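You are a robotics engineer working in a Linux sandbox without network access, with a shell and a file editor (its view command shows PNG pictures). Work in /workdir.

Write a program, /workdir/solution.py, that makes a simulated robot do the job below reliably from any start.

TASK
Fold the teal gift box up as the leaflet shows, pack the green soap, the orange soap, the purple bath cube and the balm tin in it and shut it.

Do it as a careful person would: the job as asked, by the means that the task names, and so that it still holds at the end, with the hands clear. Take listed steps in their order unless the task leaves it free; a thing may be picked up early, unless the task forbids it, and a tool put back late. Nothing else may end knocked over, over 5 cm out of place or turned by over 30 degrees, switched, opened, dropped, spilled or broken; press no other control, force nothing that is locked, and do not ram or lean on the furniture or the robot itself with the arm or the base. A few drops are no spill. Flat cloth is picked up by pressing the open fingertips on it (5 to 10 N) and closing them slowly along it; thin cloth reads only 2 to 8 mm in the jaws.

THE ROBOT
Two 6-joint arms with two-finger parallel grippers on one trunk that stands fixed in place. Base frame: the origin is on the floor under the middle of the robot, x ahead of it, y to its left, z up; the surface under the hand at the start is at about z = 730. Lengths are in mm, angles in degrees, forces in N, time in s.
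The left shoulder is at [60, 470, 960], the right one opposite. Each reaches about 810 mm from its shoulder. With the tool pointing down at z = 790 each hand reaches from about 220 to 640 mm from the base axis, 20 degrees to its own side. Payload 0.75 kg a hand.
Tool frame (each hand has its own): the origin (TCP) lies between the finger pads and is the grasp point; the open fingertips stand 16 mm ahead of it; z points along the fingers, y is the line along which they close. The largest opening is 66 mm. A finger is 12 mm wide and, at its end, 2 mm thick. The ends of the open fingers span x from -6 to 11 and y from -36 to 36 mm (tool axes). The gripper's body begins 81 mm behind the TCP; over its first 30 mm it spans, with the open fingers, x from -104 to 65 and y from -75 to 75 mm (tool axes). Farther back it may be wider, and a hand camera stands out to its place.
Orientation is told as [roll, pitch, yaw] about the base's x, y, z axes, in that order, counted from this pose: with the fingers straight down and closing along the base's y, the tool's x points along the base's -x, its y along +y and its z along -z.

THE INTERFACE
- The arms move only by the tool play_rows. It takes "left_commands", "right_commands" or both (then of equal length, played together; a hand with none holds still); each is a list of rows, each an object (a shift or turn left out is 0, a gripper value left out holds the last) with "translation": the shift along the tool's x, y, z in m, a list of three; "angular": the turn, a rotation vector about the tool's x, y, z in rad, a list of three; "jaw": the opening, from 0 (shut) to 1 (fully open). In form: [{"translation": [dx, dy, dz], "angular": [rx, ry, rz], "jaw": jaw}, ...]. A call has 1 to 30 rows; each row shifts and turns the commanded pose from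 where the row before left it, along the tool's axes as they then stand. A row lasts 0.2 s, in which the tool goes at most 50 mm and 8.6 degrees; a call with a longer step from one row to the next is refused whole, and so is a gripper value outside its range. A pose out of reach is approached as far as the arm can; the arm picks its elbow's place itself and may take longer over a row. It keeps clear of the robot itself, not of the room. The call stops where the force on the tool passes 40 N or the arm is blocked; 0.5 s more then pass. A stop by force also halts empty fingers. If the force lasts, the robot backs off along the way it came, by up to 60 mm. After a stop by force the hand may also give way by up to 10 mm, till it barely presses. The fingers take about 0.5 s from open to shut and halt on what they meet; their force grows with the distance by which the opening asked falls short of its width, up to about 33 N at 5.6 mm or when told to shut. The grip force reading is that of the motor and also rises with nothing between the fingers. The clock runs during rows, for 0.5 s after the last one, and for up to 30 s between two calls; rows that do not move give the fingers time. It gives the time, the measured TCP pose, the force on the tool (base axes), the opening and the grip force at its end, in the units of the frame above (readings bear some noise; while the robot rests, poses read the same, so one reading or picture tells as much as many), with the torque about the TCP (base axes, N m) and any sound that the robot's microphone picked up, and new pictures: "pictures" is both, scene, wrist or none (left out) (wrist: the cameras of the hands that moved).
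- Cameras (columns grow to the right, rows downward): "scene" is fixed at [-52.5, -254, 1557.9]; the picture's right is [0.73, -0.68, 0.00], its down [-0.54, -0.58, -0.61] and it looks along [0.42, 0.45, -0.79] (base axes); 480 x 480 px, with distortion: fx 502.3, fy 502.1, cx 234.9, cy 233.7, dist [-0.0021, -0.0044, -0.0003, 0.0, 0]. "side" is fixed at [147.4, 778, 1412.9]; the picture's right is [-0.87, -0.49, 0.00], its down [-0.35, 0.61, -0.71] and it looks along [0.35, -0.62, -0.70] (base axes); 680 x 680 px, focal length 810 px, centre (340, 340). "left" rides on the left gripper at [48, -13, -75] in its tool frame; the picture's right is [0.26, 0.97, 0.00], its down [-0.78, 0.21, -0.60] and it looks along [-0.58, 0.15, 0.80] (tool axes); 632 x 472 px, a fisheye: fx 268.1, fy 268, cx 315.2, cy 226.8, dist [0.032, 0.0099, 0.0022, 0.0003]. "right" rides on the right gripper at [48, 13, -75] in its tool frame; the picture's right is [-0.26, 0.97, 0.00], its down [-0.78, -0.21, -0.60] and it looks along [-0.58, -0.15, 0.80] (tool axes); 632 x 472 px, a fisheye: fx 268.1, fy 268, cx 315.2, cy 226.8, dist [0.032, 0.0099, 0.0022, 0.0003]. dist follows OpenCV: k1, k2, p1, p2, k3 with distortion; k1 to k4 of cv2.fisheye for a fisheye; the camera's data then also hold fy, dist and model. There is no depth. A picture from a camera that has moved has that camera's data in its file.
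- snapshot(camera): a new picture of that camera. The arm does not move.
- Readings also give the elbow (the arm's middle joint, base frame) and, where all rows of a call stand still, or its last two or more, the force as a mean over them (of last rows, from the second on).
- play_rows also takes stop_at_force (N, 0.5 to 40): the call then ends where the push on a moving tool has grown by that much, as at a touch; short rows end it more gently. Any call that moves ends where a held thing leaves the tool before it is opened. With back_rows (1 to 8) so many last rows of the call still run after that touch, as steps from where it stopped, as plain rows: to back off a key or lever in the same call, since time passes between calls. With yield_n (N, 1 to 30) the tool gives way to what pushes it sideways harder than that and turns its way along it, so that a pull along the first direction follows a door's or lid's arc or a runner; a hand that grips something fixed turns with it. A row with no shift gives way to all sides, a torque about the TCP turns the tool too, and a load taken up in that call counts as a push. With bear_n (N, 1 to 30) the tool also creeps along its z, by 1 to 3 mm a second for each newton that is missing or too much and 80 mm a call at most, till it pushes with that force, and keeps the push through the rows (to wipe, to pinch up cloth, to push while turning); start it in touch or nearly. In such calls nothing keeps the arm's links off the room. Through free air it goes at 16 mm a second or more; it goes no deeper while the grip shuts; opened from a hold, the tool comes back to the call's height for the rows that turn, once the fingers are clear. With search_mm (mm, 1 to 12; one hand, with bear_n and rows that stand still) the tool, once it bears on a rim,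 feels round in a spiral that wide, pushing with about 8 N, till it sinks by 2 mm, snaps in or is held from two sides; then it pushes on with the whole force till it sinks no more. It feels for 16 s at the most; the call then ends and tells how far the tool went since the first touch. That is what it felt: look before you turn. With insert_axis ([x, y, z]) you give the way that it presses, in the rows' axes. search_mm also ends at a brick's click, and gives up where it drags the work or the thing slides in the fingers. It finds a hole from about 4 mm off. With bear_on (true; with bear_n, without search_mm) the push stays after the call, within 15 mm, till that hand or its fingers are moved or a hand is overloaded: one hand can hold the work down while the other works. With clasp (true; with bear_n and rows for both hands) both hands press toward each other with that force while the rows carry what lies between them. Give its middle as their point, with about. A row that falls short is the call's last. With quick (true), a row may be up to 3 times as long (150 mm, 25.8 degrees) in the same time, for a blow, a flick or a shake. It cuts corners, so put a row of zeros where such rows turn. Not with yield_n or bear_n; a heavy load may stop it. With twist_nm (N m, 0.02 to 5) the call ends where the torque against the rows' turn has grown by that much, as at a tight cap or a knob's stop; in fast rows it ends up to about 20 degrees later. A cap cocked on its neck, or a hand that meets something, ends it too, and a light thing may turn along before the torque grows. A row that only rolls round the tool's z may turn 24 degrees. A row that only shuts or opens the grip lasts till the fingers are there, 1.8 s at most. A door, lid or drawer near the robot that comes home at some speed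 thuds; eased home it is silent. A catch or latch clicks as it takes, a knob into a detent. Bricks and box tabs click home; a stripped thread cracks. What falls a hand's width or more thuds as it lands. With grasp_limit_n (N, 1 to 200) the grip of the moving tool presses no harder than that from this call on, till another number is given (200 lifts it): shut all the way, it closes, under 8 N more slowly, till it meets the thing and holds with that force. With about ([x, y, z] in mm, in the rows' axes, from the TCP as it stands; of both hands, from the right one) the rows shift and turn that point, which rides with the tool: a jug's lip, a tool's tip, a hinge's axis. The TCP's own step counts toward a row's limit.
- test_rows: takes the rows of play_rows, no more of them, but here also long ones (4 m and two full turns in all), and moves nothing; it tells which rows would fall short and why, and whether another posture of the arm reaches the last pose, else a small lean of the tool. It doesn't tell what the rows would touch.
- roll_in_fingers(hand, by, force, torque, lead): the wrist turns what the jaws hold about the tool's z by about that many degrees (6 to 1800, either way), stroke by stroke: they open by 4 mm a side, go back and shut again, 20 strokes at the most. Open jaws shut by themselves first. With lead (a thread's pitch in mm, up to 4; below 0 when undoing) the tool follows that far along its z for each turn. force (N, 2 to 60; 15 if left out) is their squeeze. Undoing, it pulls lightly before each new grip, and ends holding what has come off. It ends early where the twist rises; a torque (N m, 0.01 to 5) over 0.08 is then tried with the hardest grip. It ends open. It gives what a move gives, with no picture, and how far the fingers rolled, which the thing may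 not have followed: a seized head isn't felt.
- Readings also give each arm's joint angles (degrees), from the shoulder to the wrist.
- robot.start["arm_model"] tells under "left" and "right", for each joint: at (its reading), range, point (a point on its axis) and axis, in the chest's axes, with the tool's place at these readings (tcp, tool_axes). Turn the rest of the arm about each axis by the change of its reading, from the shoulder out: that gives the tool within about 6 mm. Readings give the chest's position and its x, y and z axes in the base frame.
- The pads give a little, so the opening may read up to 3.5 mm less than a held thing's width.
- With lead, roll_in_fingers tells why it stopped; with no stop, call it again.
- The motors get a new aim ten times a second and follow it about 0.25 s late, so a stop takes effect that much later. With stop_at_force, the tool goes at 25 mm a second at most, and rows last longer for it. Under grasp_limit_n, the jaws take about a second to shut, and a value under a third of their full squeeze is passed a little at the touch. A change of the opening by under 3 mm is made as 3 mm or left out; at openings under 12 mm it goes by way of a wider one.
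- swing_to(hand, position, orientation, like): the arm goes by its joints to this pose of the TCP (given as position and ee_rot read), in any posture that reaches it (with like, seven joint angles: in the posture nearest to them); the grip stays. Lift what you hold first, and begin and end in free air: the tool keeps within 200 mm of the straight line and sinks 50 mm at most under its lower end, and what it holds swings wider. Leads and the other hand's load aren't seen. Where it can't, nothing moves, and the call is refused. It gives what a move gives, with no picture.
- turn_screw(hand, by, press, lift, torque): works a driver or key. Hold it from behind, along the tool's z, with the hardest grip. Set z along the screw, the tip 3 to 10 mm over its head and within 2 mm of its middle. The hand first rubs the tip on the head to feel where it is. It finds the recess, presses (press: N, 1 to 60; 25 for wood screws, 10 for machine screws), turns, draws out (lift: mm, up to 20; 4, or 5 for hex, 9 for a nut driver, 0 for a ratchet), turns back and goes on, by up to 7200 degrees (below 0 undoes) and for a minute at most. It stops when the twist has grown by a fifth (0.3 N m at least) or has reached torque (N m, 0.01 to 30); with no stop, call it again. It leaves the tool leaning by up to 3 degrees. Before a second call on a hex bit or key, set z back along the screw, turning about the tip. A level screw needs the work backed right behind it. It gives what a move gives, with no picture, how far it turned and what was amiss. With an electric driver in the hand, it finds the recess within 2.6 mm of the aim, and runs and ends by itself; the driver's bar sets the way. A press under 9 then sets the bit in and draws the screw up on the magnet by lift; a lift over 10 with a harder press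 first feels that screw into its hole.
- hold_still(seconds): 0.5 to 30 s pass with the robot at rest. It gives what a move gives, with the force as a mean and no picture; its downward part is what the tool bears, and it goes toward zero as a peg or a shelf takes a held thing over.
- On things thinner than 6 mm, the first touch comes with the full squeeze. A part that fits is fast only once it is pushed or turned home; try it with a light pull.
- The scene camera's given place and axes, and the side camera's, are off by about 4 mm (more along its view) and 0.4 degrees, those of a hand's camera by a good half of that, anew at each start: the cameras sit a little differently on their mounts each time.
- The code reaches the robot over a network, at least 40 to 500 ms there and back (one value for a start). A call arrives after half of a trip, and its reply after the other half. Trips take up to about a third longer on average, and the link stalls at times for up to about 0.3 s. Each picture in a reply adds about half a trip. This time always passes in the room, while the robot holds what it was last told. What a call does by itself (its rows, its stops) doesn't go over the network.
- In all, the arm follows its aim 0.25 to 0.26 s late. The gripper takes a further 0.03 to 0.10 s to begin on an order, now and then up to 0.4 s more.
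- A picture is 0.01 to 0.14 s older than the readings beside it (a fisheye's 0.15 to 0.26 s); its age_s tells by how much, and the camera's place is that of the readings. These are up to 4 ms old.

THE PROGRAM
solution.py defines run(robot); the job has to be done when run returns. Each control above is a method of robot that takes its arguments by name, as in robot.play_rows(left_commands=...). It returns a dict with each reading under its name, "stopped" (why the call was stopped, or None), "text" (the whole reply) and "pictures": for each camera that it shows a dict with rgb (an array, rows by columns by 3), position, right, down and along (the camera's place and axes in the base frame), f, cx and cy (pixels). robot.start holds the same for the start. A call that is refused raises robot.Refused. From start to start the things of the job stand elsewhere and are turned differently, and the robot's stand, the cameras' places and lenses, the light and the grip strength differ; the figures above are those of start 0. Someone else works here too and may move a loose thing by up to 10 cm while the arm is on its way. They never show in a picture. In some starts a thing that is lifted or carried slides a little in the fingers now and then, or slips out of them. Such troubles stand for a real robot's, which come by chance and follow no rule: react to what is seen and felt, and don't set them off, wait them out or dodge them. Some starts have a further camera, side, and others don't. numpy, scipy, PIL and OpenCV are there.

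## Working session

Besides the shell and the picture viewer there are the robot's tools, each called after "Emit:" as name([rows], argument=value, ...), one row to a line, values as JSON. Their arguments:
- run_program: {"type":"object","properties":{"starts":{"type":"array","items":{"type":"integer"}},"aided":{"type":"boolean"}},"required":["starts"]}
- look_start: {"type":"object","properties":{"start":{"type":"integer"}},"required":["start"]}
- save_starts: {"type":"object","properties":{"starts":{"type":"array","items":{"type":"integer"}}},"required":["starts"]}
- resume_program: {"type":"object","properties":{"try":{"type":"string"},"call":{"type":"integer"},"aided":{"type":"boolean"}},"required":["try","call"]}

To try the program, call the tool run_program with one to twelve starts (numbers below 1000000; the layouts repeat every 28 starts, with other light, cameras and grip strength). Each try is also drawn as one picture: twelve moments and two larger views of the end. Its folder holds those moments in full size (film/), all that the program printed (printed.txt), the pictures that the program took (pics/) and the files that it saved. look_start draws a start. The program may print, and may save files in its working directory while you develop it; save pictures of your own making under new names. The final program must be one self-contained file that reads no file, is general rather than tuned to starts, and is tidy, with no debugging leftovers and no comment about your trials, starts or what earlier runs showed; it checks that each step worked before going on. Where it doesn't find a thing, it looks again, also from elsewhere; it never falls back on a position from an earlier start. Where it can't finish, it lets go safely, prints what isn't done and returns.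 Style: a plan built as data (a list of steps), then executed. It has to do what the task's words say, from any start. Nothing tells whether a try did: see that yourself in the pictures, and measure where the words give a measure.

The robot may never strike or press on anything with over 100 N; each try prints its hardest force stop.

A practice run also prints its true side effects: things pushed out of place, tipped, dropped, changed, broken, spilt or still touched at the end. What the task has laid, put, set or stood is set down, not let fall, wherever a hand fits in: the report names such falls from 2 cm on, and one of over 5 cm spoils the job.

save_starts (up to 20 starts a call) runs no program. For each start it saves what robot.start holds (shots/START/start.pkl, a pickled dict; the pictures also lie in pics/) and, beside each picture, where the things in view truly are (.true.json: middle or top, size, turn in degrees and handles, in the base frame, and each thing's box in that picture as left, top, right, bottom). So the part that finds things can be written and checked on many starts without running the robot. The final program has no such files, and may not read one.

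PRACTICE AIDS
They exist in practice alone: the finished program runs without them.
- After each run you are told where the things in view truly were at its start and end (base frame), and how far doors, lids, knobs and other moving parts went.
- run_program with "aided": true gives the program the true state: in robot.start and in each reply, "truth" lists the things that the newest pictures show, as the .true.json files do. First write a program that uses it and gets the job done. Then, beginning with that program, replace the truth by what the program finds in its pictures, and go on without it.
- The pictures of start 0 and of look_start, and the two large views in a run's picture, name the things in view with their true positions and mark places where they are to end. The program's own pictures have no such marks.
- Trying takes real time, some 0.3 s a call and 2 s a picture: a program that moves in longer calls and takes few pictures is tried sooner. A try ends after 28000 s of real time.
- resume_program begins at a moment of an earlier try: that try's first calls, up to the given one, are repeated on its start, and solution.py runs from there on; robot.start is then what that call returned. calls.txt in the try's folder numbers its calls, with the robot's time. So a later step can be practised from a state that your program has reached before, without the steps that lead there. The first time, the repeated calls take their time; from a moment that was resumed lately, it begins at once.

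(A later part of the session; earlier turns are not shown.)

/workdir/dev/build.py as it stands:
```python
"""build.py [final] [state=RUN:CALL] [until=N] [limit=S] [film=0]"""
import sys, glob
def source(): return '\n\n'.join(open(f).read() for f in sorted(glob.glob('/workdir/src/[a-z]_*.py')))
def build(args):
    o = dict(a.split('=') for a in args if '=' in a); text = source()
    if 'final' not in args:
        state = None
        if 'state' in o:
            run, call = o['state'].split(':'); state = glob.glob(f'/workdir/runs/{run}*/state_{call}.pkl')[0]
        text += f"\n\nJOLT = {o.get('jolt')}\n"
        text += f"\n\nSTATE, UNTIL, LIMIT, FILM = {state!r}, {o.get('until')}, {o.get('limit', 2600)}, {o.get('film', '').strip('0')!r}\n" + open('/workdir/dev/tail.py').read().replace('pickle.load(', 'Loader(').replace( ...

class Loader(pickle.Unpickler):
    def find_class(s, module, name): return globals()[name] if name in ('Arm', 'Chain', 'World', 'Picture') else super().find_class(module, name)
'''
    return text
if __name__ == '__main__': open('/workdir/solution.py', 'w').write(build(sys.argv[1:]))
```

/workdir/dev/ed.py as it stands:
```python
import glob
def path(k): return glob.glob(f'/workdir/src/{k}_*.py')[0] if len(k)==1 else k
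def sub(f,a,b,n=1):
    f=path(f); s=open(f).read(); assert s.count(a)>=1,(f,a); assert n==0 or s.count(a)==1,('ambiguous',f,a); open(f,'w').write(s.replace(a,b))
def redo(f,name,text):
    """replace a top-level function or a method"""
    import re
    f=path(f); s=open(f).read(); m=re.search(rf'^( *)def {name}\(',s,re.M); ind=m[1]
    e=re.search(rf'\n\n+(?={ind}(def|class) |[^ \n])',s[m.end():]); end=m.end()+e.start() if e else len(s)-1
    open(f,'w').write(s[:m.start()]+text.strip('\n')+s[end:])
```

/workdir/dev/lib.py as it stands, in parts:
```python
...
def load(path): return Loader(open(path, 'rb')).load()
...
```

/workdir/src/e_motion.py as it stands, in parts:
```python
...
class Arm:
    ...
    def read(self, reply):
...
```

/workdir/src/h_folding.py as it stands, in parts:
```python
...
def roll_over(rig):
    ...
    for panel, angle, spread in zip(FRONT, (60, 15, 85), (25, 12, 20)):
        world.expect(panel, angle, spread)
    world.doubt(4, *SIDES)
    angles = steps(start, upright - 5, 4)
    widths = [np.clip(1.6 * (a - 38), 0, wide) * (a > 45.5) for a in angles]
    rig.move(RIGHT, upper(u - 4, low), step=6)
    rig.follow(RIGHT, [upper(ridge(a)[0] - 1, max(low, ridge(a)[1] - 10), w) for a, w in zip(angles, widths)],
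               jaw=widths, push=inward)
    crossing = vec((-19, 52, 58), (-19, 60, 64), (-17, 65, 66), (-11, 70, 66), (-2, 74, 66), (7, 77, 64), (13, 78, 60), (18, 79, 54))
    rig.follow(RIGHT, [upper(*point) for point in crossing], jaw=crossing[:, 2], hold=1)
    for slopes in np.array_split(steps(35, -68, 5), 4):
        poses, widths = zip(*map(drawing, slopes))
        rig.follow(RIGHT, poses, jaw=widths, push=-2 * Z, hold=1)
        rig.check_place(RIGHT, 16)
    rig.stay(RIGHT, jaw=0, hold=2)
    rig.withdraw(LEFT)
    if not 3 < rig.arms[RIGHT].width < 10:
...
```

Emit:
resume_program(try="069_start59", call=269, aided=true)

```text
start 59: the program ran to its end; ended at 663 s after 37 calls; force stops 0; side effects: none; picture: runs/070_start59/film.png
truly, at the start (base frame, mm): teal gift box middle [521.0, 242.0, 731.0], turned -36.0 degrees; green soap middle [391.0, -132.0, 747.0], turned 86.0 degrees; teal gift box inside top [522.0, 243.0, 732.0], turned -36.0 degrees; orange soap middle [486.0, -58.0, 747.0], turned 79.0 degrees; purple bath cube middle [403.0, -47.0, 747.0], turned 88.0 degrees; balm tin middle [475.0, -143.0, 747.0], turned 82.0 degrees; teal gift box inner wall middle [435.0, 125.0, 731.0], turned to 0.0 degrees (shut 90.0, open 0.0); teal gift box wall top middle [453.0, 148.0, 731.0], turned to 0.0 degrees (shut 90.0, open 0.0); teal gift box left front ear middle [375.0, 242.0, 731.0], turned to -0.0 degrees (shut 90.0, open 0.0); teal gift box front wall middle [470.0, 172.0, 731.0], turned to -0.0 degrees (shut 90.0, open 0.0); teal gift box left side middle [426.0, 312.0, 731.0], turned to -0.0 degrees (shut 90.0, open 0.0); teal gift box right front ear middle [565.0, 103.0, 731.0], turned to -0.0 degrees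 (shut 90.0, open 0.0); teal gift box right side middle [616.0, 172.0, 731.0], turned to -0.0 degrees (shut 90.0, open 0.0); bamboo soap board middle [439.0, -95.0, 734.0], turned 82.0 degrees; teal gift box left back ear middle [477.0, 381.0, 731.0], turned to 0.0 degrees (shut 90.0, open 0.0); teal gift box back wall middle [572.0, 312.0, 731.0], turned to -0.0 degrees (shut 90.0, open 0.0)
truly, at the end (base frame, mm): teal gift box middle [337.0, 201.0, 731.0], turned -2.0 degrees; green soap middle [391.0, -132.0, 747.0], turned 86.0 degrees; teal gift box inside top [337.0, 202.0, 732.0], turned -2.0 degrees; orange soap middle [486.0, -58.0, 747.0], turned 79.0 degrees; purple bath cube middle [403.0, -47.0, 747.0], turned 88.0 degrees; balm tin middle [475.0, -143.0, 747.0], turned 82.0 degrees; teal gift box right front ear middle [400.0, 140.0, 761.0], turned to 86.7 degrees (shut 90.0, open 0.0); teal gift box right side middle [431.0, 197.0, 758.0], turned to 82.9 degrees (shut 90.0, open 0.0); teal gift box inner wall middle [333.0, 96.0, 793.0], turned to 78.7 degrees (shut 90.0, open 0.0); teal gift box right back ear middle [404.0, 257.0, 761.0], turned to 87.9 degrees (shut 90.0, open 0.0); teal gift box wall top middle [333.0, 96.0, 765.0], turned to -23.5 degrees (shut 90.0, open 0.0); teal gift box front wall middle [334.0, 120.0, 748.0], turned to 38.7 degrees (shut 90.0, open 0.0); teal gift box left front ear middle [270.0, 144.0, 761.0], turned to 87.8 degrees (shut 90.0, open 0.0); teal gift box back wall middle [340.0, 287.0, 731.0], turned to 0.0 degrees (shut 90.0, open 0.0); teal gift box left back ear middle [273.0, 262.0, 761.0], turned to 86.5 degrees (shut 90.0, open 0.0); teal gift box left side middle [243.0, 204.0, 758.0], turned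 to 83.9 degrees (shut 90.0, open 0.0)
truly, parts that move: teal gift box inner wall turns from 90 (shut) to 0 (open) degrees: 0 at the start, 0 to 135 on the way, 78.7 at the end; teal gift box wall top turns from 90 (shut) to 0 (open) degrees: 0 at the start, -59.7 to 10.3 on the way, -23.5 at the end; teal gift box left front ear turns from 90 (shut) to 0 (open) degrees: -0 at the start, -7.2 to 149.9 on the way, 87.8 at the end; teal gift box front wall turns from 90 (shut) to 0 (open) degrees: -0 at the start, -1.9 to 80.9 on the way, 38.7 at the end; teal gift box left side turns from 90 (shut) to 0 (open) degrees: -0 at the start, -0 to 144.3 on the way, 83.9 at the end; teal gift box right front ear turns from 90 (shut) to 0 (open) degrees: -0 at the start, -10.4 to 148.2 on the way, 86.7 at the end; teal gift box right side turns from 90 (shut) to 0 (open) degrees: -0 at the start, -0 to 145.9 on the way, 82.9 at the end; teal gift box left back ear turns from 90 (shut) to 0 (open) degrees: 0 at the start, -7.5 to 149.3 on the way, 86.5 at the end
roll the front wall over and lock it: the right hand is held off its place
time limit
```

```bash
cd /workdir; grep -E "film|roll_over" runs/070_start59/trace.txt | cut -c1-170; ls runs/070_start59/pics | grep side.png; python3 - <<'EOF'
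import cv2,glob,numpy as np,json
fs=sorted(glob.glob('/workdir/runs/070_start59/pics/*side.png'),key=lambda f:int(f.split('/')[-1].split('_')[0]))[-3:]
out=[]
for f in fs:
    d=json.load(open(f[:-3]+'json')); p=np.array([315,140,780])-d['position']; u=d['cx']+d['f']*p@d['right']/(p@d['along']); v=d['cy']+d['f']*p@d['down']/(p@d['along'])
    im=cv2.imread(f); u,v=int(u),int(v); out.append(cv2.resize(im[max(0,v-90):v+70,max(0,u-90):u+70],(480,480),interpolation=cv2.INTER_CUBIC))
cv2.imwrite('/tmp/o.png',np.hstack(out))
EOF
```

```text
272 t586 L roll_over>hold_base>hold:1141 1 [-2 28 74][ 0 26 90] e[ 0 -1  0] F[ 1 -1  4] w0.0
274 t590 L roll_over>hold_base>hold:1143 4 [ 0 24  3][ 0 26 90] e[ 0 -1  3] F[-10   7  14] w0.0
275 t591 L roll_over>hold_base>hold:1144 3 [ 0 23  3][ 0 26 90] e[ 0 -2  2] F[-5  4 25] w0.0
277 t595    look r roll_over>approach>approach:1130 0.79  rs=87 ls=85 rfe=87 lfe=87 rbe=88 lbe=87 fw=17 wt=3 iw=77/79 @341 202 -1 moved[ 0.8 -0.2 -0.1] err[2.  2.3 0.9]
278 t597 R fold_front>roll_over:1617 1 [ -28 -171   67][44  4  2] e[-1 -2 -4] F[-4 -5  4] w0.0
279 t597    film fold_front>roll_over:1617 ls=84 fw=18 iw=79 ([339.0, 200.0, 731.0], -2.0, 0)
280 t599 R fold_front>roll_over:1620 2 [ -25 -157   27][44  4  1] e[ 0 -2 -1] F[-5 -8  5] w0.0
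281 t599    film fold_front>roll_over:1620 ls=84 fw=18 iw=79 ([340.0, 200.0, 731.0], -2.0, 0)
282 t601 R fold_front>roll_over>settle:945 5 [ -25 -138    7][32  4  1] e[ 0 -1 -1] F[ -7 -12   4] w0.0
283 t602 R fold_front>roll_over:1627 4 [ -25 -120    7][32  4  1] e[ 0 -1 -1] F[ -8 -11   4] w0.0
284 t602    film fold_front>roll_over:1627 ls=84 fw=18 iw=79 ([340.0, 200.0, 731.0], -2.0, 0)
285 t607 R fold_front>roll_over:1628 14 [-24 -97  26][44  4  2] e[ 0 -1 -2] F[ -7 -12   4] w50.3
286 t607    film fold_front>roll_over:1628 rs=86 ls=84 fw=71 iw=79 ([340.0, 200.0, 731.0], -2.0, 0)
287 t610 R fold_front>roll_over:1631 9 [-23 -63  58][44  4  1] e[ 1 -2 -2] F[ -9 -17   6] w55.9
288 t610    film fold_front>roll_over:1631 rs=85 ls=84 fw=60 wt=-3 iw=82 ([340.0, 200.0, 731.0], -2.0, 0)
289 t613 R fold_front>roll_over:1634 7 [-23 -48  64][45  4  1] e[ 1  4 17] F[ -6 -16  19] w55.5
290 t613    film fold_front>roll_over:1634 rs=85 ls=84 fw=81 wt=-60 iw=116 ([340.0, 200.0, 731.0], -2.0, 0)
290 t613 FAILED Failed('the right hand is held off its place') ['fold_front:1709', 'roll_over:1635', 'check_place:860']
326_side.png
328_side.png
332_side.png
334_side.png
336_side.png
338_side.png
```

View /tmp/o.png

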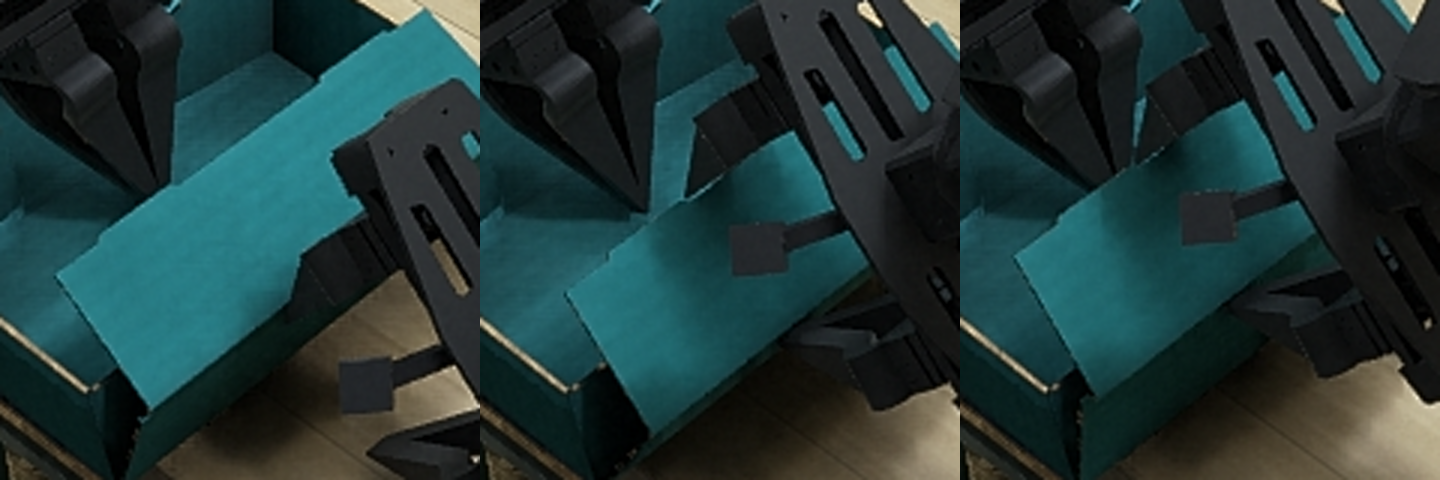

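```bash
cd /workdir; python3 - <<'EOF'
exec(open('/workdir/dev/ed.py').read())
sub('h', "(-11, 70, 66), (-2, 74, 66), (7, 77, 64), (13, 78, 60), (18, 79, 54))", "(-11, 70, 66), (-3, 73, 64), (4, 75, 58), (8, 75, 52), (11, 75, 47))")
EOF
python3 dev/build.py state=069_start59:269 film=roll_over limit=600
cat > /tmp/ro.sh <<'EOF'
grep -E "film|roll_over:|##|FAILED" /workdir/runs/$1/trace.txt | grep -v " L \|look" | sed -E 's/fold_front>//; s/^[0-9]+ t[0-9]+ +//; s/roll_over:[0-9]+ //; s/\(\[.*//; s/[rl](s|fe|be)=[0-9/]+ //g; s/\[ +/[/g; s/ +/ /g' | tail -n +10 | cut -c1-110
EOF
```

```text
(no output)
```

Emit:
resume_program(try="069_start59", call=269, aided=true)

```text
start 59: the program ran to its end; ended at 671 s after 58 calls; force stops 0; side effects: none; picture: runs/071_start59/film.png
truly, at the start (base frame, mm): teal gift box middle [521.0, 242.0, 731.0], turned -36.0 degrees; green soap middle [391.0, -132.0, 747.0], turned 86.0 degrees; teal gift box inside top [522.0, 243.0, 732.0], turned -36.0 degrees; orange soap middle [486.0, -58.0, 747.0], turned 79.0 degrees; purple bath cube middle [403.0, -47.0, 747.0], turned 88.0 degrees; balm tin middle [475.0, -143.0, 747.0], turned 82.0 degrees; teal gift box inner wall middle [435.0, 125.0, 731.0], turned to 0.0 degrees (shut 90.0, open 0.0); teal gift box wall top middle [453.0, 148.0, 731.0], turned to 0.0 degrees (shut 90.0, open 0.0); teal gift box left front ear middle [375.0, 242.0, 731.0], turned to -0.0 degrees (shut 90.0, open 0.0); teal gift box front wall middle [470.0, 172.0, 731.0], turned to -0.0 degrees (shut 90.0, open 0.0); teal gift box left side middle [426.0, 312.0, 731.0], turned to -0.0 degrees (shut 90.0, open 0.0); teal gift box right front ear middle [565.0,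 103.0, 731.0], turned to -0.0 degrees (shut 90.0, open 0.0); teal gift box right side middle [616.0, 172.0, 731.0], turned to -0.0 degrees (shut 90.0, open 0.0); bamboo soap board middle [439.0, -95.0, 734.0], turned 82.0 degrees; teal gift box left back ear middle [477.0, 381.0, 731.0], turned to 0.0 degrees (shut 90.0, open 0.0); teal gift box back wall middle [572.0, 312.0, 731.0], turned to -0.0 degrees (shut 90.0, open 0.0)
truly, at the end (base frame, mm): teal gift box middle [338.0, 153.0, 731.0], turned -1.0 degrees; green soap middle [391.0, -132.0, 747.0], turned 86.0 degrees; teal gift box inside top [338.0, 154.0, 732.0], turned -1.0 degrees; orange soap middle [486.0, -58.0, 747.0], turned 79.0 degrees; purple bath cube middle [403.0, -47.0, 747.0], turned 88.0 degrees; balm tin middle [475.0, -143.0, 747.0], turned 82.0 degrees; teal gift box wall top middle [337.0, 95.0, 785.0], turned to 90.1 degrees (shut 90.0, open 0.0); teal gift box inner wall middle [337.0, 98.0, 758.0], turned to 89.1 degrees (shut 90.0, open 0.0); teal gift box front wall middle [337.0, 93.0, 758.0], turned to 89.5 degrees (shut 90.0, open 0.0); teal gift box left front ear middle [275.0, 97.0, 758.0], turned to 89.6 degrees (shut 90.0, open 0.0); teal gift box left side middle [247.0, 155.0, 758.0], turned to 89.3 degrees (shut 90.0, open 0.0); teal gift box left back ear middle [277.0, 213.0, 758.0], turned to 86.4 degrees (shut 90.0, open 0.0); teal gift box right side middle [430.0, 151.0, 758.0], turned to 89.3 degrees (shut 90.0, open 0.0); teal gift box right back ear middle [402.0, 210.0, 758.0], turned to 87.3 degrees (shut 90.0, open 0.0); teal gift box back wall middle [340.0, 239.0, 731.0], turned to 0.1 degrees (shut 90.0, open 0.0); bamboo soap board middle [439.0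, -95.0, 734.0], turned 82.0 degrees
truly, parts that move: teal gift box inner wall turns from 90 (shut) to 0 (open) degrees: 0 at the start, 0 to 129.8 on the way, 89.1 at the end; teal gift box wall top turns from 90 (shut) to 0 (open) degrees: 0 at the start, 0 to 91 on the way, 90.1 at the end; teal gift box left front ear turns from 90 (shut) to 0 (open) degrees: -0 at the start, -0 to 90 on the way, 89.6 at the end; teal gift box front wall turns from 90 (shut) to 0 (open) degrees: -0 at the start, -0 to 90.5 on the way, 89.5 at the end; teal gift box left side turns from 90 (shut) to 0 (open) degrees: -0 at the start, -0 to 89.7 on the way, 89.3 at the end; teal gift box right front ear turns from 90 (shut) to 0 (open) degrees: -0 at the start, -0 to 90 on the way, 89.6 at the end; teal gift box right side turns from 90 (shut) to 0 (open) degrees: -0 at the start, -0 to 89.7 on the way, 89.3 at the end; teal gift box left back ear turns from 90 (shut) to 0 (open) degrees: 0 at the start, 0 to 86.5 on the way, 86.4 at the end
time limit
```

```bash
cd /workdir; bash /tmp/ro.sh 071_start59; python3 dev/build.py state=069_start78:267 film=roll_over limit=$(( $(grep "^267 .*##" runs/069_start78/trace.txt | sed -E 's/^[0-9]+ t([0-9]+).*/\1/') + 20 ))
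```

```text
R 9 [-24 -67 57][44 4 1] e[1 -1 -2] F[-7 -14 4] w47.4
film fw=61 wt=2 
R 7 [-24 -54 44][44 4 1] e[1 -2 -3] F[-7 -14 5] w43.7
film fw=74 wt=4 iw=101 
R 6 [-24 -53 38][38 -2 -1] e[2 0 0] F[0 -1 2] w33.3 !! stopped in row 6 (right hand): the held thing left the 
film fw=81 wt=5 iw=115 
R 2 [-24 -53 38][38 -2 -1] e[2 0 1] F[6 10 -5] w32.9
film fw=81 wt=5 iw=115 
R 6 [-23 -52 40][30 -11 -3] e[2 1 8] F[-1 -3 2] w24.8 !! stopped in row 6 (right hand): the held thing left th
film wt=5 iw=123 
R 2 [-23 -51 40][30 -11 -3] e[2 2 9] F[-8 -17 4] w24.8
film wt=5 iw=123 
R 6 [-23 -54 38][22 -19 -4] e[2 2 10] F[-5 -15 4] w14.1
film wt=25 iw=129 
R 3 [-23 -55 37][22 -19 -4] e[2 1 9] F[-1 -4 6] w11.5
film wt=33 iw=130 
R 8 [-26 -105 34][23 -19 -4] e[0 4 7] F[5 16 -2] w5.2
film wt=54 iw=126 bw=-3 
R 8 [-24 -51 36][5 -20 -1] e[1 6 12] F[-6 -19 5] w5.2
film wt=54 iw=125 bw=-3 
## stand up the right lid wing | @340 152 -1
## end @340 152 -1
```

Emit:
resume_program(try="069_start78", call=267, aided=true)

```text
start 78: the program ran to its end; ended at 666 s after 59 calls; force stops 0; side effects: none; picture: runs/072_start78/film.png
truly, at the start (base frame, mm): teal gift box middle [337.0, 117.0, 731.0], turned -84.0 degrees; green soap middle [249.0, -166.0, 748.0], turned 73.0 degrees; teal gift box inside top [338.0, 117.0, 732.0], turned -84.0 degrees; orange soap middle [359.0, -117.0, 748.0], turned 66.0 degrees; purple bath cube middle [281.0, -86.0, 749.0], turned 75.0 degrees; balm tin middle [328.0, -197.0, 747.0], turned 69.0 degrees; teal gift box back wall middle [423.0, 126.0, 731.0], turned to -0.0 degrees (shut 90.0, open 0.0); teal gift box lid middle [506.0, 135.0, 731.0], turned to -0.0 degrees (shut 90.0, open 0.0); teal gift box right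 back ear middle [435.0, 9.0, 731.0], turned to 0.0 degrees (shut 90.0, open 0.0); teal gift box left back ear middle [410.0, 243.0, 731.0], turned to -0.0 degrees (shut 90.0, open 0.0); teal gift box right side middle [350.0, 0.0, 731.0], turned to -0.2 degrees (shut 90.0, open 0.0); teal gift box left side middle [324.0, 234.0, 731.0], turned to -0.0 degrees (shut 90.0, open 0.0); teal gift box front wall middle [251.0, 108.0, 731.0], turned to 0.0 degrees (shut 90.0, open 0.0); teal gift box right lid wing middle [520.0, 29.0, 731.0], turned to 0.0 degrees (shut 90.0, open 0.0); teal gift box left lid wing middle [497.0, 243.0, 731.0], turned to 0.0 degrees (shut 90.0, open 0.0); teal gift box wall top middle [222.0, 104.0, 731.0], turned to 0.0 degrees (shut 90.0, open 0.0)
truly, at the end (base frame, mm): teal gift box middle [334.0, 156.0, 731.0], turned -1.0 degrees; green soap middle [250.0, -165.0, 747.0], turned 72.0 degrees; teal gift box inside top [334.0, 157.0, 732.0], turned -1.0 degrees; orange soap middle [360.0, -116.0, 747.0], turned 65.0 degrees; purple bath cube middle [282.0, -86.0, 747.0], turned 74.0 degrees; balm tin middle [328.0, -196.0, 747.0], turned 68.0 degrees; teal gift box wall top middle [334.0, 99.0, 785.0], turned to 95.2 degrees (shut 90.0, open 0.0); teal gift box front wall middle [334.0, 96.0, 758.0], turned to 89.5 degrees (shut 90.0, open 0.0); teal gift box inner wall middle [334.0, 102.0, 758.0], turned to 84.0 degrees (shut 90.0, open 0.0); teal gift box left front ear middle [272.0, 100.0, 758.0], turned to 89.6 degrees (shut 90.0, open 0.0); teal gift box left side middle [243.0, 157.0, 758.0], turned to 89.8 degrees (shut 90.0, open 0.0); teal gift box left back ear middle [273.0, 216.0, 758.0], turned to 86.8 degrees (shut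 90.0, open 0.0); teal gift box right side middle [425.0, 155.0, 758.0], turned to 90.2 degrees (shut 90.0, open 0.0); teal gift box right back ear middle [397.0, 214.0, 758.0], turned to 86.8 degrees (shut 90.0, open 0.0); teal gift box back wall middle [336.0, 243.0, 731.0], turned to -0.0 degrees (shut 90.0, open 0.0); bamboo soap board middle [305.0, -141.0, 734.0], turned 68.0 degrees
truly, parts that move: teal gift box back wall turns from 90 (shut) to 0 (open) degrees: -0 at the start, -2.3 to 2.5 on the way, -0 at the end; teal gift box lid turns from 90 (shut) to 0 (open) degrees: -0 at the start, -0.5 to 0.2 on the way, -0.5 at the end; teal gift box right back ear turns from 90 (shut) to 0 (open) degrees: 0 at the start, -12.7 to 150.2 on the way, 86.8 at the end; teal gift box left back ear turns from 90 (shut) to 0 (open) degrees: -0 at the start, -6.4 to 150.1 on the way, 86.8 at the end; teal gift box right side turns from 90 (shut) to 0 (open) degrees: -0.2 at the start, -0.2 to 146.9 on the way, 90.2 at the end; teal gift box left side turns from 90 (shut) to 0 (open) degrees: -0 at the start, -0 to 143.7 on the way, 89.8 at the end; teal gift box front wall turns from 90 (shut) to 0 (open) degrees: 0 at the start, -0.8 to 90.5 on the way, 89.5 at the end; teal gift box right lid wing turns from 90 (shut) to 0 (open) degrees: 0 at the start, 0 to 0.6 on the way, 0.6 at the end
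time limit
```

```bash
cd /workdir; bash /tmp/ro.sh 072_start78
```

```text
R 9 [-24 -67 57][44 3 1] e[1 -1 -1] F[-7 -14 4] w46.8
film fw=61 wt=2 
R 7 [-24 -54 44][44 3 2] e[0 -2 -3] F[-8 -15 5] w42.1
film fw=73 wt=4 iw=103 
R 6 [-24 -53 40][38 -2 -1] e[1 0 2] F[0 0 0] w33.2 !! stopped in row 6 (right hand): the held thing left the t
film fw=79 wt=4 iw=113 
R 2 [-24 -52 40][38 -2 -1] e[2 0 2] F[5 6 4] w33.0
film fw=81 wt=4 iw=114 
R 6 [-24 -52 41][30 -10 -3] e[2 1 10] F[-8 -21 6] w26.3
film fw=84 iw=123 
R 6 [-24 -54 37][22 -20 -4] e[1 2 10] F[-2 -6 2] w11.2 !! stopped in row 6 (right hand): the held thing left t
film wt=19 iw=140 
R 2 [-24 -54 37][22 -19 -4] e[1 2 10] F[2 10 12] w11.1
film wt=20 iw=139 
R 3 [-24 -54 37][22 -19 -3] e[1 2 10] F[-1 0 8] w11.1
film wt=21 iw=139 
R 8 [-25 -104 36][23 -19 -4] e[0 3 8] F[6 16 -2] w6.3
film wt=48 iw=128 
R 8 [-24 -52 36][5 -20 -1] e[1 5 12] F[-6 -19 5] w5.0
film wt=53 iw=127 bw=-2 
## stand up the right lid wing | @333 156 -1
## end @333 156 -1
```

```bash
cd /workdir; for f in runs/06[12489]_start*/trace.txt; do grep -B6 "FAILED Failed(\"the jaws didn't shut on the card" $f | grep -E "look|pinch" | sed -E 's/^([0-9]+) t[0-9]+ +/\1 /; s/(stand_up>|bend>|pinch>)//g; s/moved.*err/err/; s/[rl](s|fe|be)=[0-9/]+ //g; s/\[ +/[/g; s/ +/ /g' | cut -c1-110 | sed "s/^/$(echo $f | cut -d/ -f2 | sed 's/_start/:/') /" ; done | tail -36
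```

```text
068:70 124 FAILED Failed("the jaws didn't shut on the card") ['stand_up:1464', 'bend:1429', 'pinch:1188', 'grip_card:
069:59 513 L settle:941 7 [2 252 8][0 0 0] e[2 1 1] F[0 0 4] w44.4
069:59 514 look l settle:943 1.00 flap=28 rlw=94 llw=93 @435 152 2 err[1.2 2.9 0.7]
069:59 515 L pinch:1183 14 [0 227 32][0 0 0] e[0 2 0] F[-6 3 1] w5.5
069:59 516 L pinch:1186 4 [0 226 41][0 0 0] e[0 1 0] F[0 0 -7] w5.5
069:59 517 L pinch:1187 1 [1 225 36][0 0 0] e[1 0 1] F[-3 1 4] w5.5
069:59 518 L grip_card:1144 1 [1 225 36][0 0 0] e[1 0 0] F[-1 0 4] w5.5
069:59 518 FAILED Failed("the jaws didn't shut on the card") ['stand_up:1465', 'bend:1430', 'pinch:1188', 'grip_card:
069:73 403 look l settle:943 0.83 rlw=94 llw=24 @423 173 0 err[-0.7 -2.7 0.5]
069:73 404 L settle:941 3 [-113 187 4][0 0 90] e[-1 1 0] F[1 -2 1] w50.0
069:73 405 L pinch:1183 15 [-87 188 31][0 0 90] e[1 2 -1] F[-8 3 3] w6.1
069:73 406 L pinch:1186 4 [-86 188 41][0 0 90] e[1 2 0] F[1 -2 -7] w5.9
069:73 407 L pinch:1187 1 [-85 189 37][0 0 90] e[2 2 1] F[-1 -1 5] w5.9
069:73 408 L grip_card:1144 1 [-86 189 36][0 0 90] e[1 2 0] F[-1 0 4] w5.9
069:73 408 FAILED Failed("the jaws didn't shut on the card") ['stand_up:1465', 'bend:1430', 'pinch:1188', 'grip_card:
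069:73 477 L settle:941 6 [0 252 3][0 0 0] e[0 0 -1] F[-5 0 4] w49.0
069:73 478 look l settle:943 0.97 flap=17 rlw=94 llw=94/92 @431 175 -1 err[-0.5 1.4 0.3]
069:73 479 L pinch:1183 16 [1 226 36][0 0 0] e[1 1 -1] F[-3 1 -3] w6.3
069:73 480 L pinch:1186 4 [1 225 45][0 0 0] e[1 0 -1] F[0 -1 -6] w6.1
069:73 481 L pinch:1187 1 [3 224 41][0 0 0] e[3 -1 0] F[1 0 4] w6.1
069:73 482 L grip_card:1144 1 [2 224 39][0 0 0] e[2 -1 -1] F[1 1 4] w6.1
069:73 482 FAILED Failed("the jaws didn't shut on the card") ['stand_up:1465', 'bend:1430', 'pinch:1188', 'grip_card:
069:74 462 L settle:941 6 [-1 251 3][0 0 0] e[-1 0 0] F[-2 1 4] w49.8
069:74 463 look l settle:943 0.97 flap=20 rlw=96 llw=92 @437 159 -2 err[1.5 -2.3 -1. ]
069:74 464 L pinch:1183 15 [-2 225 34][0 0 0] e[-2 0 0] F[-4 1 -4] w8.0
069:74 465 L pinch:1186 4 [-1 225 45][0 0 0] e[-1 0 1] F[-2 1 -7] w8.0
069:74 466 L pinch:1187 1 [1 224 41][0 -1 0] e[1 -1 3] F[1 0 4] w8.0
069:74 467 L grip_card:1144 1 [0 224 40][0 -1 0] e[0 -1 2] F[0 1 4] w8.0
069:74 467 FAILED Failed("the jaws didn't shut on the card") ['stand_up:1465', 'bend:1430', 'pinch:1188', 'grip_card:
069:80 566 look l settle:943 0.97 rlw=96/94 llw=20 @422 175 -2 err[3.2 6.8 0.9]
069:80 567 L settle:941 3 [-114 187 3][0 0 90] e[-1 0 0] F[0 1 3] w50.2
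069:80 568 L pinch:1183 15 [-88 185 34][0 0 90] e[-1 -1 -1] F[-9 2 2] w7.3
069:80 569 L pinch:1186 4 [-86 185 46][0 0 90] e[1 -1 1] F[0 0 -7] w6.9
069:80 570 L pinch:1187 1 [-84 185 40][0 0 90] e[3 -1 1] F[3 0 5] w6.9
069:80 571 L grip_card:1144 1 [-85 185 39][0 0 90] e[2 -1 0] F[1 1 4] w6.9
069:80 571 FAILED Failed("the jaws didn't shut on the card") ['stand_up:1465', 'bend:1430', 'pinch:1188', 'grip_card:
```

```bash
cd /workdir; python3 dev/mock.py 0 3 2>&1 | cut -c1-200; (nohup python3 dev/corners.py 0 1 069 064 062 061 > /tmp/corners.txt 2>&1 &); sleep 5; python3 dev/build.py final; cp solution.py dev/final_073.py; cp -r src dev/src_073; md5sum solution.py
```

```text
0 Not done: shut the lid
   t 1265 cpu 45 strokes 39 carries 5 l30 l16 l0 r18 @ 341 183 0
3 Not done: shut the lid
   t 1314 cpu 49 strokes 42 carries 5 r13> l0 l16 r18> l0 r18 @ 341 183 0
8778c8415f81acd152d112907fd35f68  solution.py
```

Emit:
run_program(starts=[84,85,86,87,88,89,90,94,108,109,127,131])

```text
start 84: the program ran to its end; ended at 1553 s after 672 calls; force stops 0; side effects: none; picture: runs/073_start84/film.png
truly, at the start (base frame, mm): teal gift box middle [323.0, 251.0, 731.0], turned -116.0 degrees; green soap middle [340.0, -167.0, 747.0], turned 139.0 degrees; teal gift box inside top [324.0, 251.0, 732.0], turned -116.0 degrees; orange soap middle [339.0, -47.0, 747.0], turned 132.0 degrees; purple bath cube middle [279.0, -106.0, 747.0], turned 141.0 degrees; balm tin middle [399.0, -108.0, 747.0], turned 135.0 degrees; bamboo soap board middle [339.0, -107.0, 734.0], turned 135.0 degrees; teal gift box right back ear middle [348.0, 108.0, 731.0], turned to 0.0 degrees (shut 90.0, open 0.0); teal gift box right side middle [271.0, 146.0, 731.0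], turned to -0.0 degrees (shut 90.0, open 0.0); teal gift box right lid wing middle [430.0, 78.0, 731.0], turned to 0.0 degrees (shut 90.0, open 0.0); teal gift box back wall middle [401.0, 213.0, 731.0], turned to -0.0 degrees (shut 90.0, open 0.0); teal gift box right front ear middle [193.0, 184.0, 731.0], turned to -0.0 degrees (shut 90.0, open 0.0); teal gift box lid middle [475.0, 176.0, 731.0], turned to -0.0 degrees (shut 90.0, open 0.0); teal gift box front wall middle [246.0, 290.0, 731.0], turned to -0.0 degrees (shut 90.0, open 0.0); teal gift box wall top middle [219.0, 303.0, 731.0], turned to -0.0 degrees (shut 90.0, open 0.0); teal gift box lid flap middle [546.0, 141.0, 731.0], turned to -0.0 degrees (shut 90.0, open 0.0)
truly, at the end (base frame, mm): teal gift box middle [336.0, 186.0, 731.0], turned 1.0 degrees; green soap middle [306.0, 168.0, 741.0], turned -89.0 degrees; teal gift box inside top [336.0, 187.0, 732.0], turned 1.0 degrees; orange soap middle [363.0, 166.0, 741.0], turned -90.0 degrees; teal gift box wall top middle [337.0, 129.0, 785.0], turned to 89.9 degrees (shut 90.0, open 0.0); teal gift box left lid wing middle [248.0, 187.0, 763.0], turned to 89.0 degrees (shut 90.0, open 0.0); teal gift box left front ear middle [276.0, 127.0, 758.0], turned to 89.6 degrees (shut 90.0, open 0.0); teal gift box lid middle [336.0, 192.0, 783.0], turned to 93.8 degrees (shut 90.0, open 0.0); teal gift box left side middle [245.0, 184.0, 758.0], turned to 89.6 degrees (shut 90.0, open 0.0); teal gift box lid flap middle [337.0, 135.0, 759.0], turned to 86.1 degrees (shut 90.0, open 0.0); teal gift box inner wall middle [337.0, 131.0, 758.0], turned to 89.4 degrees (shut 90.0, open 0.0); teal gift box front wall middle [337.0, 126.0, 758.0],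 turned to 89.5 degrees (shut 90.0, open 0.0); teal gift box left back ear middle [273.0, 242.0, 758.0], turned to 89.5 degrees (shut 90.0, open 0.0); teal gift box back wall middle [335.0, 247.0, 758.0], turned to 87.8 degrees (shut 90.0, open 0.0); teal gift box right side middle [427.0, 188.0, 758.0], turned to 89.6 degrees (shut 90.0, open 0.0); bamboo soap board middle [340.0, -107.0, 734.0], turned 135.0 degrees
truly, parts that move: teal gift box right back ear turns from 90 (shut) to 0 (open) degrees: 0 at the start, -12 to 149.3 on the way, 89.5 at the end; teal gift box right side turns from 90 (shut) to 0 (open) degrees: -0 at the start, -0 to 146.6 on the way, 89.6 at the end; teal gift box right lid wing turns from 90 (shut) to 0 (open) degrees: 0 at the start, 0 to 156.8 on the way, 90.5 at the end; teal gift box back wall turns from 90 (shut) to 0 (open) degrees: -0 at the start, -2.2 to 90.5 on the way, 87.8 at the end; teal gift box right front ear turns from 90 (shut) to 0 (open) degrees: -0 at the start, -11.8 to 148.6 on the way, 89.6 at the end; teal gift box lid turns from 90 (shut) to 0 (open) degrees: -0 at the start, -11.1 to 93.8 on the way, 93.8 at the end; teal gift box front wall turns from 90 (shut) to 0 (open) degrees: -0 at the start, -1 to 90.5 on the way, 89.5 at the end; teal gift box wall top turns from 90 (shut) to 0 (open) degrees: -0 at the start, -1.8 to 91.2 on the way, 89.9 at the end
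The box is folded, packed and shut.

start 85: the program ran to its end; ended at 1348 s after 689 calls; force stops 0; side effects: none; picture: runs/073_start85/film.png
truly, at the start (base frame, mm): teal gift box middle [393.0, 296.0, 731.0], turned -23.0 degrees; green soap middle [302.0, -111.0, 747.0], turned 78.0 degrees; teal gift box inside top [394.0, 297.0, 732.0], turned -23.0 degrees; orange soap middle [407.0, -52.0, 747.0], turned 71.0 degrees; purple bath cube middle [326.0, -28.0, 747.0], turned 80.0 degrees; balm tin middle [383.0, -134.0, 747.0], turned 74.0 degrees; bamboo soap board middle [355.0, -81.0, 734.0], turned 74.0 degrees; teal gift box front wall middle [360.0, 216.0, 731.0], turned to -0.0 degrees (shut 90.0, open 0.0); teal gift box wall top middle [348.0, 189.0, 731.0], turned to 0.0 degrees (shut 90.0, open 0.0); teal gift box inner wall middle [337.0, 162.0, 731.0], turned to 0.0 degrees (shut 90.0, open 0.0); teal gift box right front ear middle [468.0, 171.0, 731.0], turned to -0.0 degrees (shut 90.0, open 0.0); teal gift box left front ear middle [251.0, 262.0, 731.0], turned to -0.0 degrees (shut 90.0, open 0.0); teal gift box right side middle [502.0, 250.0, 731.0], turned to -0.0 degrees (shut 90.0, open 0.0); teal gift box left side middle [284.0, 342.0, 731.0], turned to -0.0 degrees (shut 90.0, open 0.0); teal gift box back wall middle [427.0, 376.0, 731.0], turned to -0.0 degrees (shut 90.0, open 0.0); teal gift box right back ear middle [535.0, 330.0, 731.0], turned to 0.0 degrees (shut 90.0, open 0.0)
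truly, at the end (base frame, mm): teal gift box middle [334.0, 181.0, 731.0], turned 1.0 degrees; green soap middle [309.0, 163.0, 741.0], turned -88.0 degrees; teal gift box inside top [334.0, 182.0, 732.0], turned 1.0 degrees; orange soap middle [368.0, 163.0, 741.0], turned -90.0 degrees; purple bath cube middle [304.0, 218.0, 741.0], turned 0.0 degrees; teal gift box left lid wing middle [247.0, 183.0, 764.0], turned to 91.7 degrees (shut 90.0, open 0.0); teal gift box wall top middle [335.0, 123.0, 785.0], turned to 91.3 degrees (shut 90.0, open 0.0); teal gift box left front ear middle [273.0, 123.0, 758.0], turned to 89.6 degrees (shut 90.0, open 0.0); teal gift box lid middle [334.0, 186.0, 784.0], turned to 93.1 degrees (shut 90.0, open 0.0); teal gift box left side middle [243.0, 180.0, 758.0], turned to 89.7 degrees (shut 90.0, open 0.0); teal gift box lid flap middle [335.0, 129.0, 760.0], turned to 86.8 degrees (shut 90.0, open 0.0); teal gift box inner wall middle [335.0, 126.0, 758.0], turned to 87.9 degrees (shut 90.0, open 0.0); teal gift box front wall middle [335.0, 121.0, 758.0], turned to 89.5 degrees (shut 90.0, open 0.0); teal gift box left back ear middle [271.0, 238.0, 758.0], turned to 89.5 degrees (shut 90.0, open 0.0); teal gift box back wall middle [334.0, 241.0, 758.0], turned to 87.8 degrees (shut 90.0, open 0.0); teal gift box right side middle [425.0, 182.0, 758.0], turned to 90.0 degrees (shut 90.0, open 0.0)
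truly, parts that move: teal gift box front wall turns from 90 (shut) to 0 (open) degrees: -0 at the start, -5.6 to 90.5 on the way, 89.5 at the end; teal gift box wall top turns from 90 (shut) to 0 (open) degrees: 0 at the start, -2.2 to 92.6 on the way, 91.3 at the end; teal gift box inner wall turns from 90 (shut) to 0 (open) degrees: 0 at the start, 0 to 139.4 on the way, 87.9 at the end; teal gift box right front ear turns from 90 (shut) to 0 (open) degrees: -0 at the start, -12.2 to 146.2 on the way, 89.6 at the end; teal gift box left front ear turns from 90 (shut) to 0 (open) degrees: -0 at the start, -8.9 to 147.8 on the way, 89.6 at the end; teal gift box right side turns from 90 (shut) to 0 (open) degrees: -0 at the start, -0 to 146.7 on the way, 90 at the end; teal gift box left side turns from 90 (shut) to 0 (open) degrees: -0 at the start, -0 to 145.2 on the way, 89.7 at the end; teal gift box back wall turns from 90 (shut) to 0 (open) degrees: -0 at the start, -1.6 to 90.5 on the way, 87.8 at the end
The box is folded, packed and shut.

start 86: the program ran to its end; ended at 1463 s after 703 calls; force stops 0; side effects: none; picture: runs/073_start86/film.png
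truly, at the start (base frame, mm): teal gift box middle [374.0, 193.0, 731.0], turned 17.0 degrees; green soap middle [288.0, -146.0, 747.0], turned 74.0 degrees; teal gift box inside top [374.0, 194.0, 732.0], turned 17.0 degrees; orange soap middle [396.0, -94.0, 747.0], turned 67.0 degrees; purple bath cube middle [317.0, -65.0, 747.0], turned 76.0 degrees; balm tin middle [367.0, -175.0, 747.0], turned 70.0 degrees; teal gift box front wall middle [400.0, 110.0, 731.0], turned to -0.0 degrees (shut 90.0, open 0.0); bamboo soap board middle [342.0, -120.0, 734.0], turned 70.0 degrees; teal gift box wall top middle [408.0, 82.0, 731.0], turned to 0.0 degrees (shut 90.0, open 0.0); teal gift box back wall middle [349.0, 276.0, 731.0], turned to -0.0 degrees (shut 90.0, open 0.0); teal gift box right side middle [487.0, 228.0, 731.0], turned to -0.0 degrees (shut 90.0, open 0.0); teal gift box inner wall middle [417.0, 55.0, 731.0], turned to 0.0 degrees (shut 90.0, open 0.0); teal gift box left side middle [261.0, 159.0, 731.0], turned to -0.0 degrees (shut 90.0, open 0.0); teal gift box right front ear middle [512.0, 145.0, 731.0], turned to -0.0 degrees (shut 90.0, open 0.0); teal gift box left front ear middle [287.0, 76.0, 731.0], turned to -0.0 degrees (shut 90.0, open 0.0); teal gift box right back ear middle [462.0, 310.0, 731.0], turned to 0.0 degrees (shut 90.0, open 0.0)
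truly, at the end (base frame, mm): teal gift box middle [344.0, 185.0, 731.0], turned 0.0 degrees; green soap middle [314.0, 167.0, 741.0], turned -91.0 degrees; teal gift box inside top [344.0, 187.0, 732.0], turned 0.0 degrees; orange soap middle [375.0, 167.0, 741.0], turned -91.0 degrees; purple bath cube middle [312.0, 221.0, 741.0], turned -90.0 degrees; balm tin middle [376.0, 222.0, 741.0], turned -110.0 degrees; teal gift box left lid wing middle [258.0, 189.0, 764.0], turned to 93.0 degrees (shut 90.0, open 0.0); teal gift box wall top middle [344.0, 128.0, 785.0], turned to 90.3 degrees (shut 90.0, open 0.0); teal gift box left front ear middle [282.0, 128.0, 758.0], turned to 89.6 degrees (shut 90.0, open 0.0); teal gift box lid middle [344.0, 191.0, 784.0], turned to 93.6 degrees (shut 90.0, open 0.0); teal gift box left side middle [253.0, 186.0, 758.0], turned to 89.6 degrees (shut 90.0, open 0.0); teal gift box lid flap middle [344.0, 134.0, 759.0], turned to 86.3 degrees (shut 90.0, open 0.0); teal gift box inner wall middle [344.0, 131.0, 758.0], turned to 88.9 degrees (shut 90.0, open 0.0); teal gift box front wall middle [344.0, 125.0, 758.0], turned to 89.5 degrees (shut 90.0, open 0.0); teal gift box left back ear middle [282.0, 243.0, 758.0], turned to 89.5 degrees (shut 90.0, open 0.0); teal gift box back wall middle [345.0, 246.0, 758.0], turned to 87.8 degrees (shut 90.0, open 0.0)
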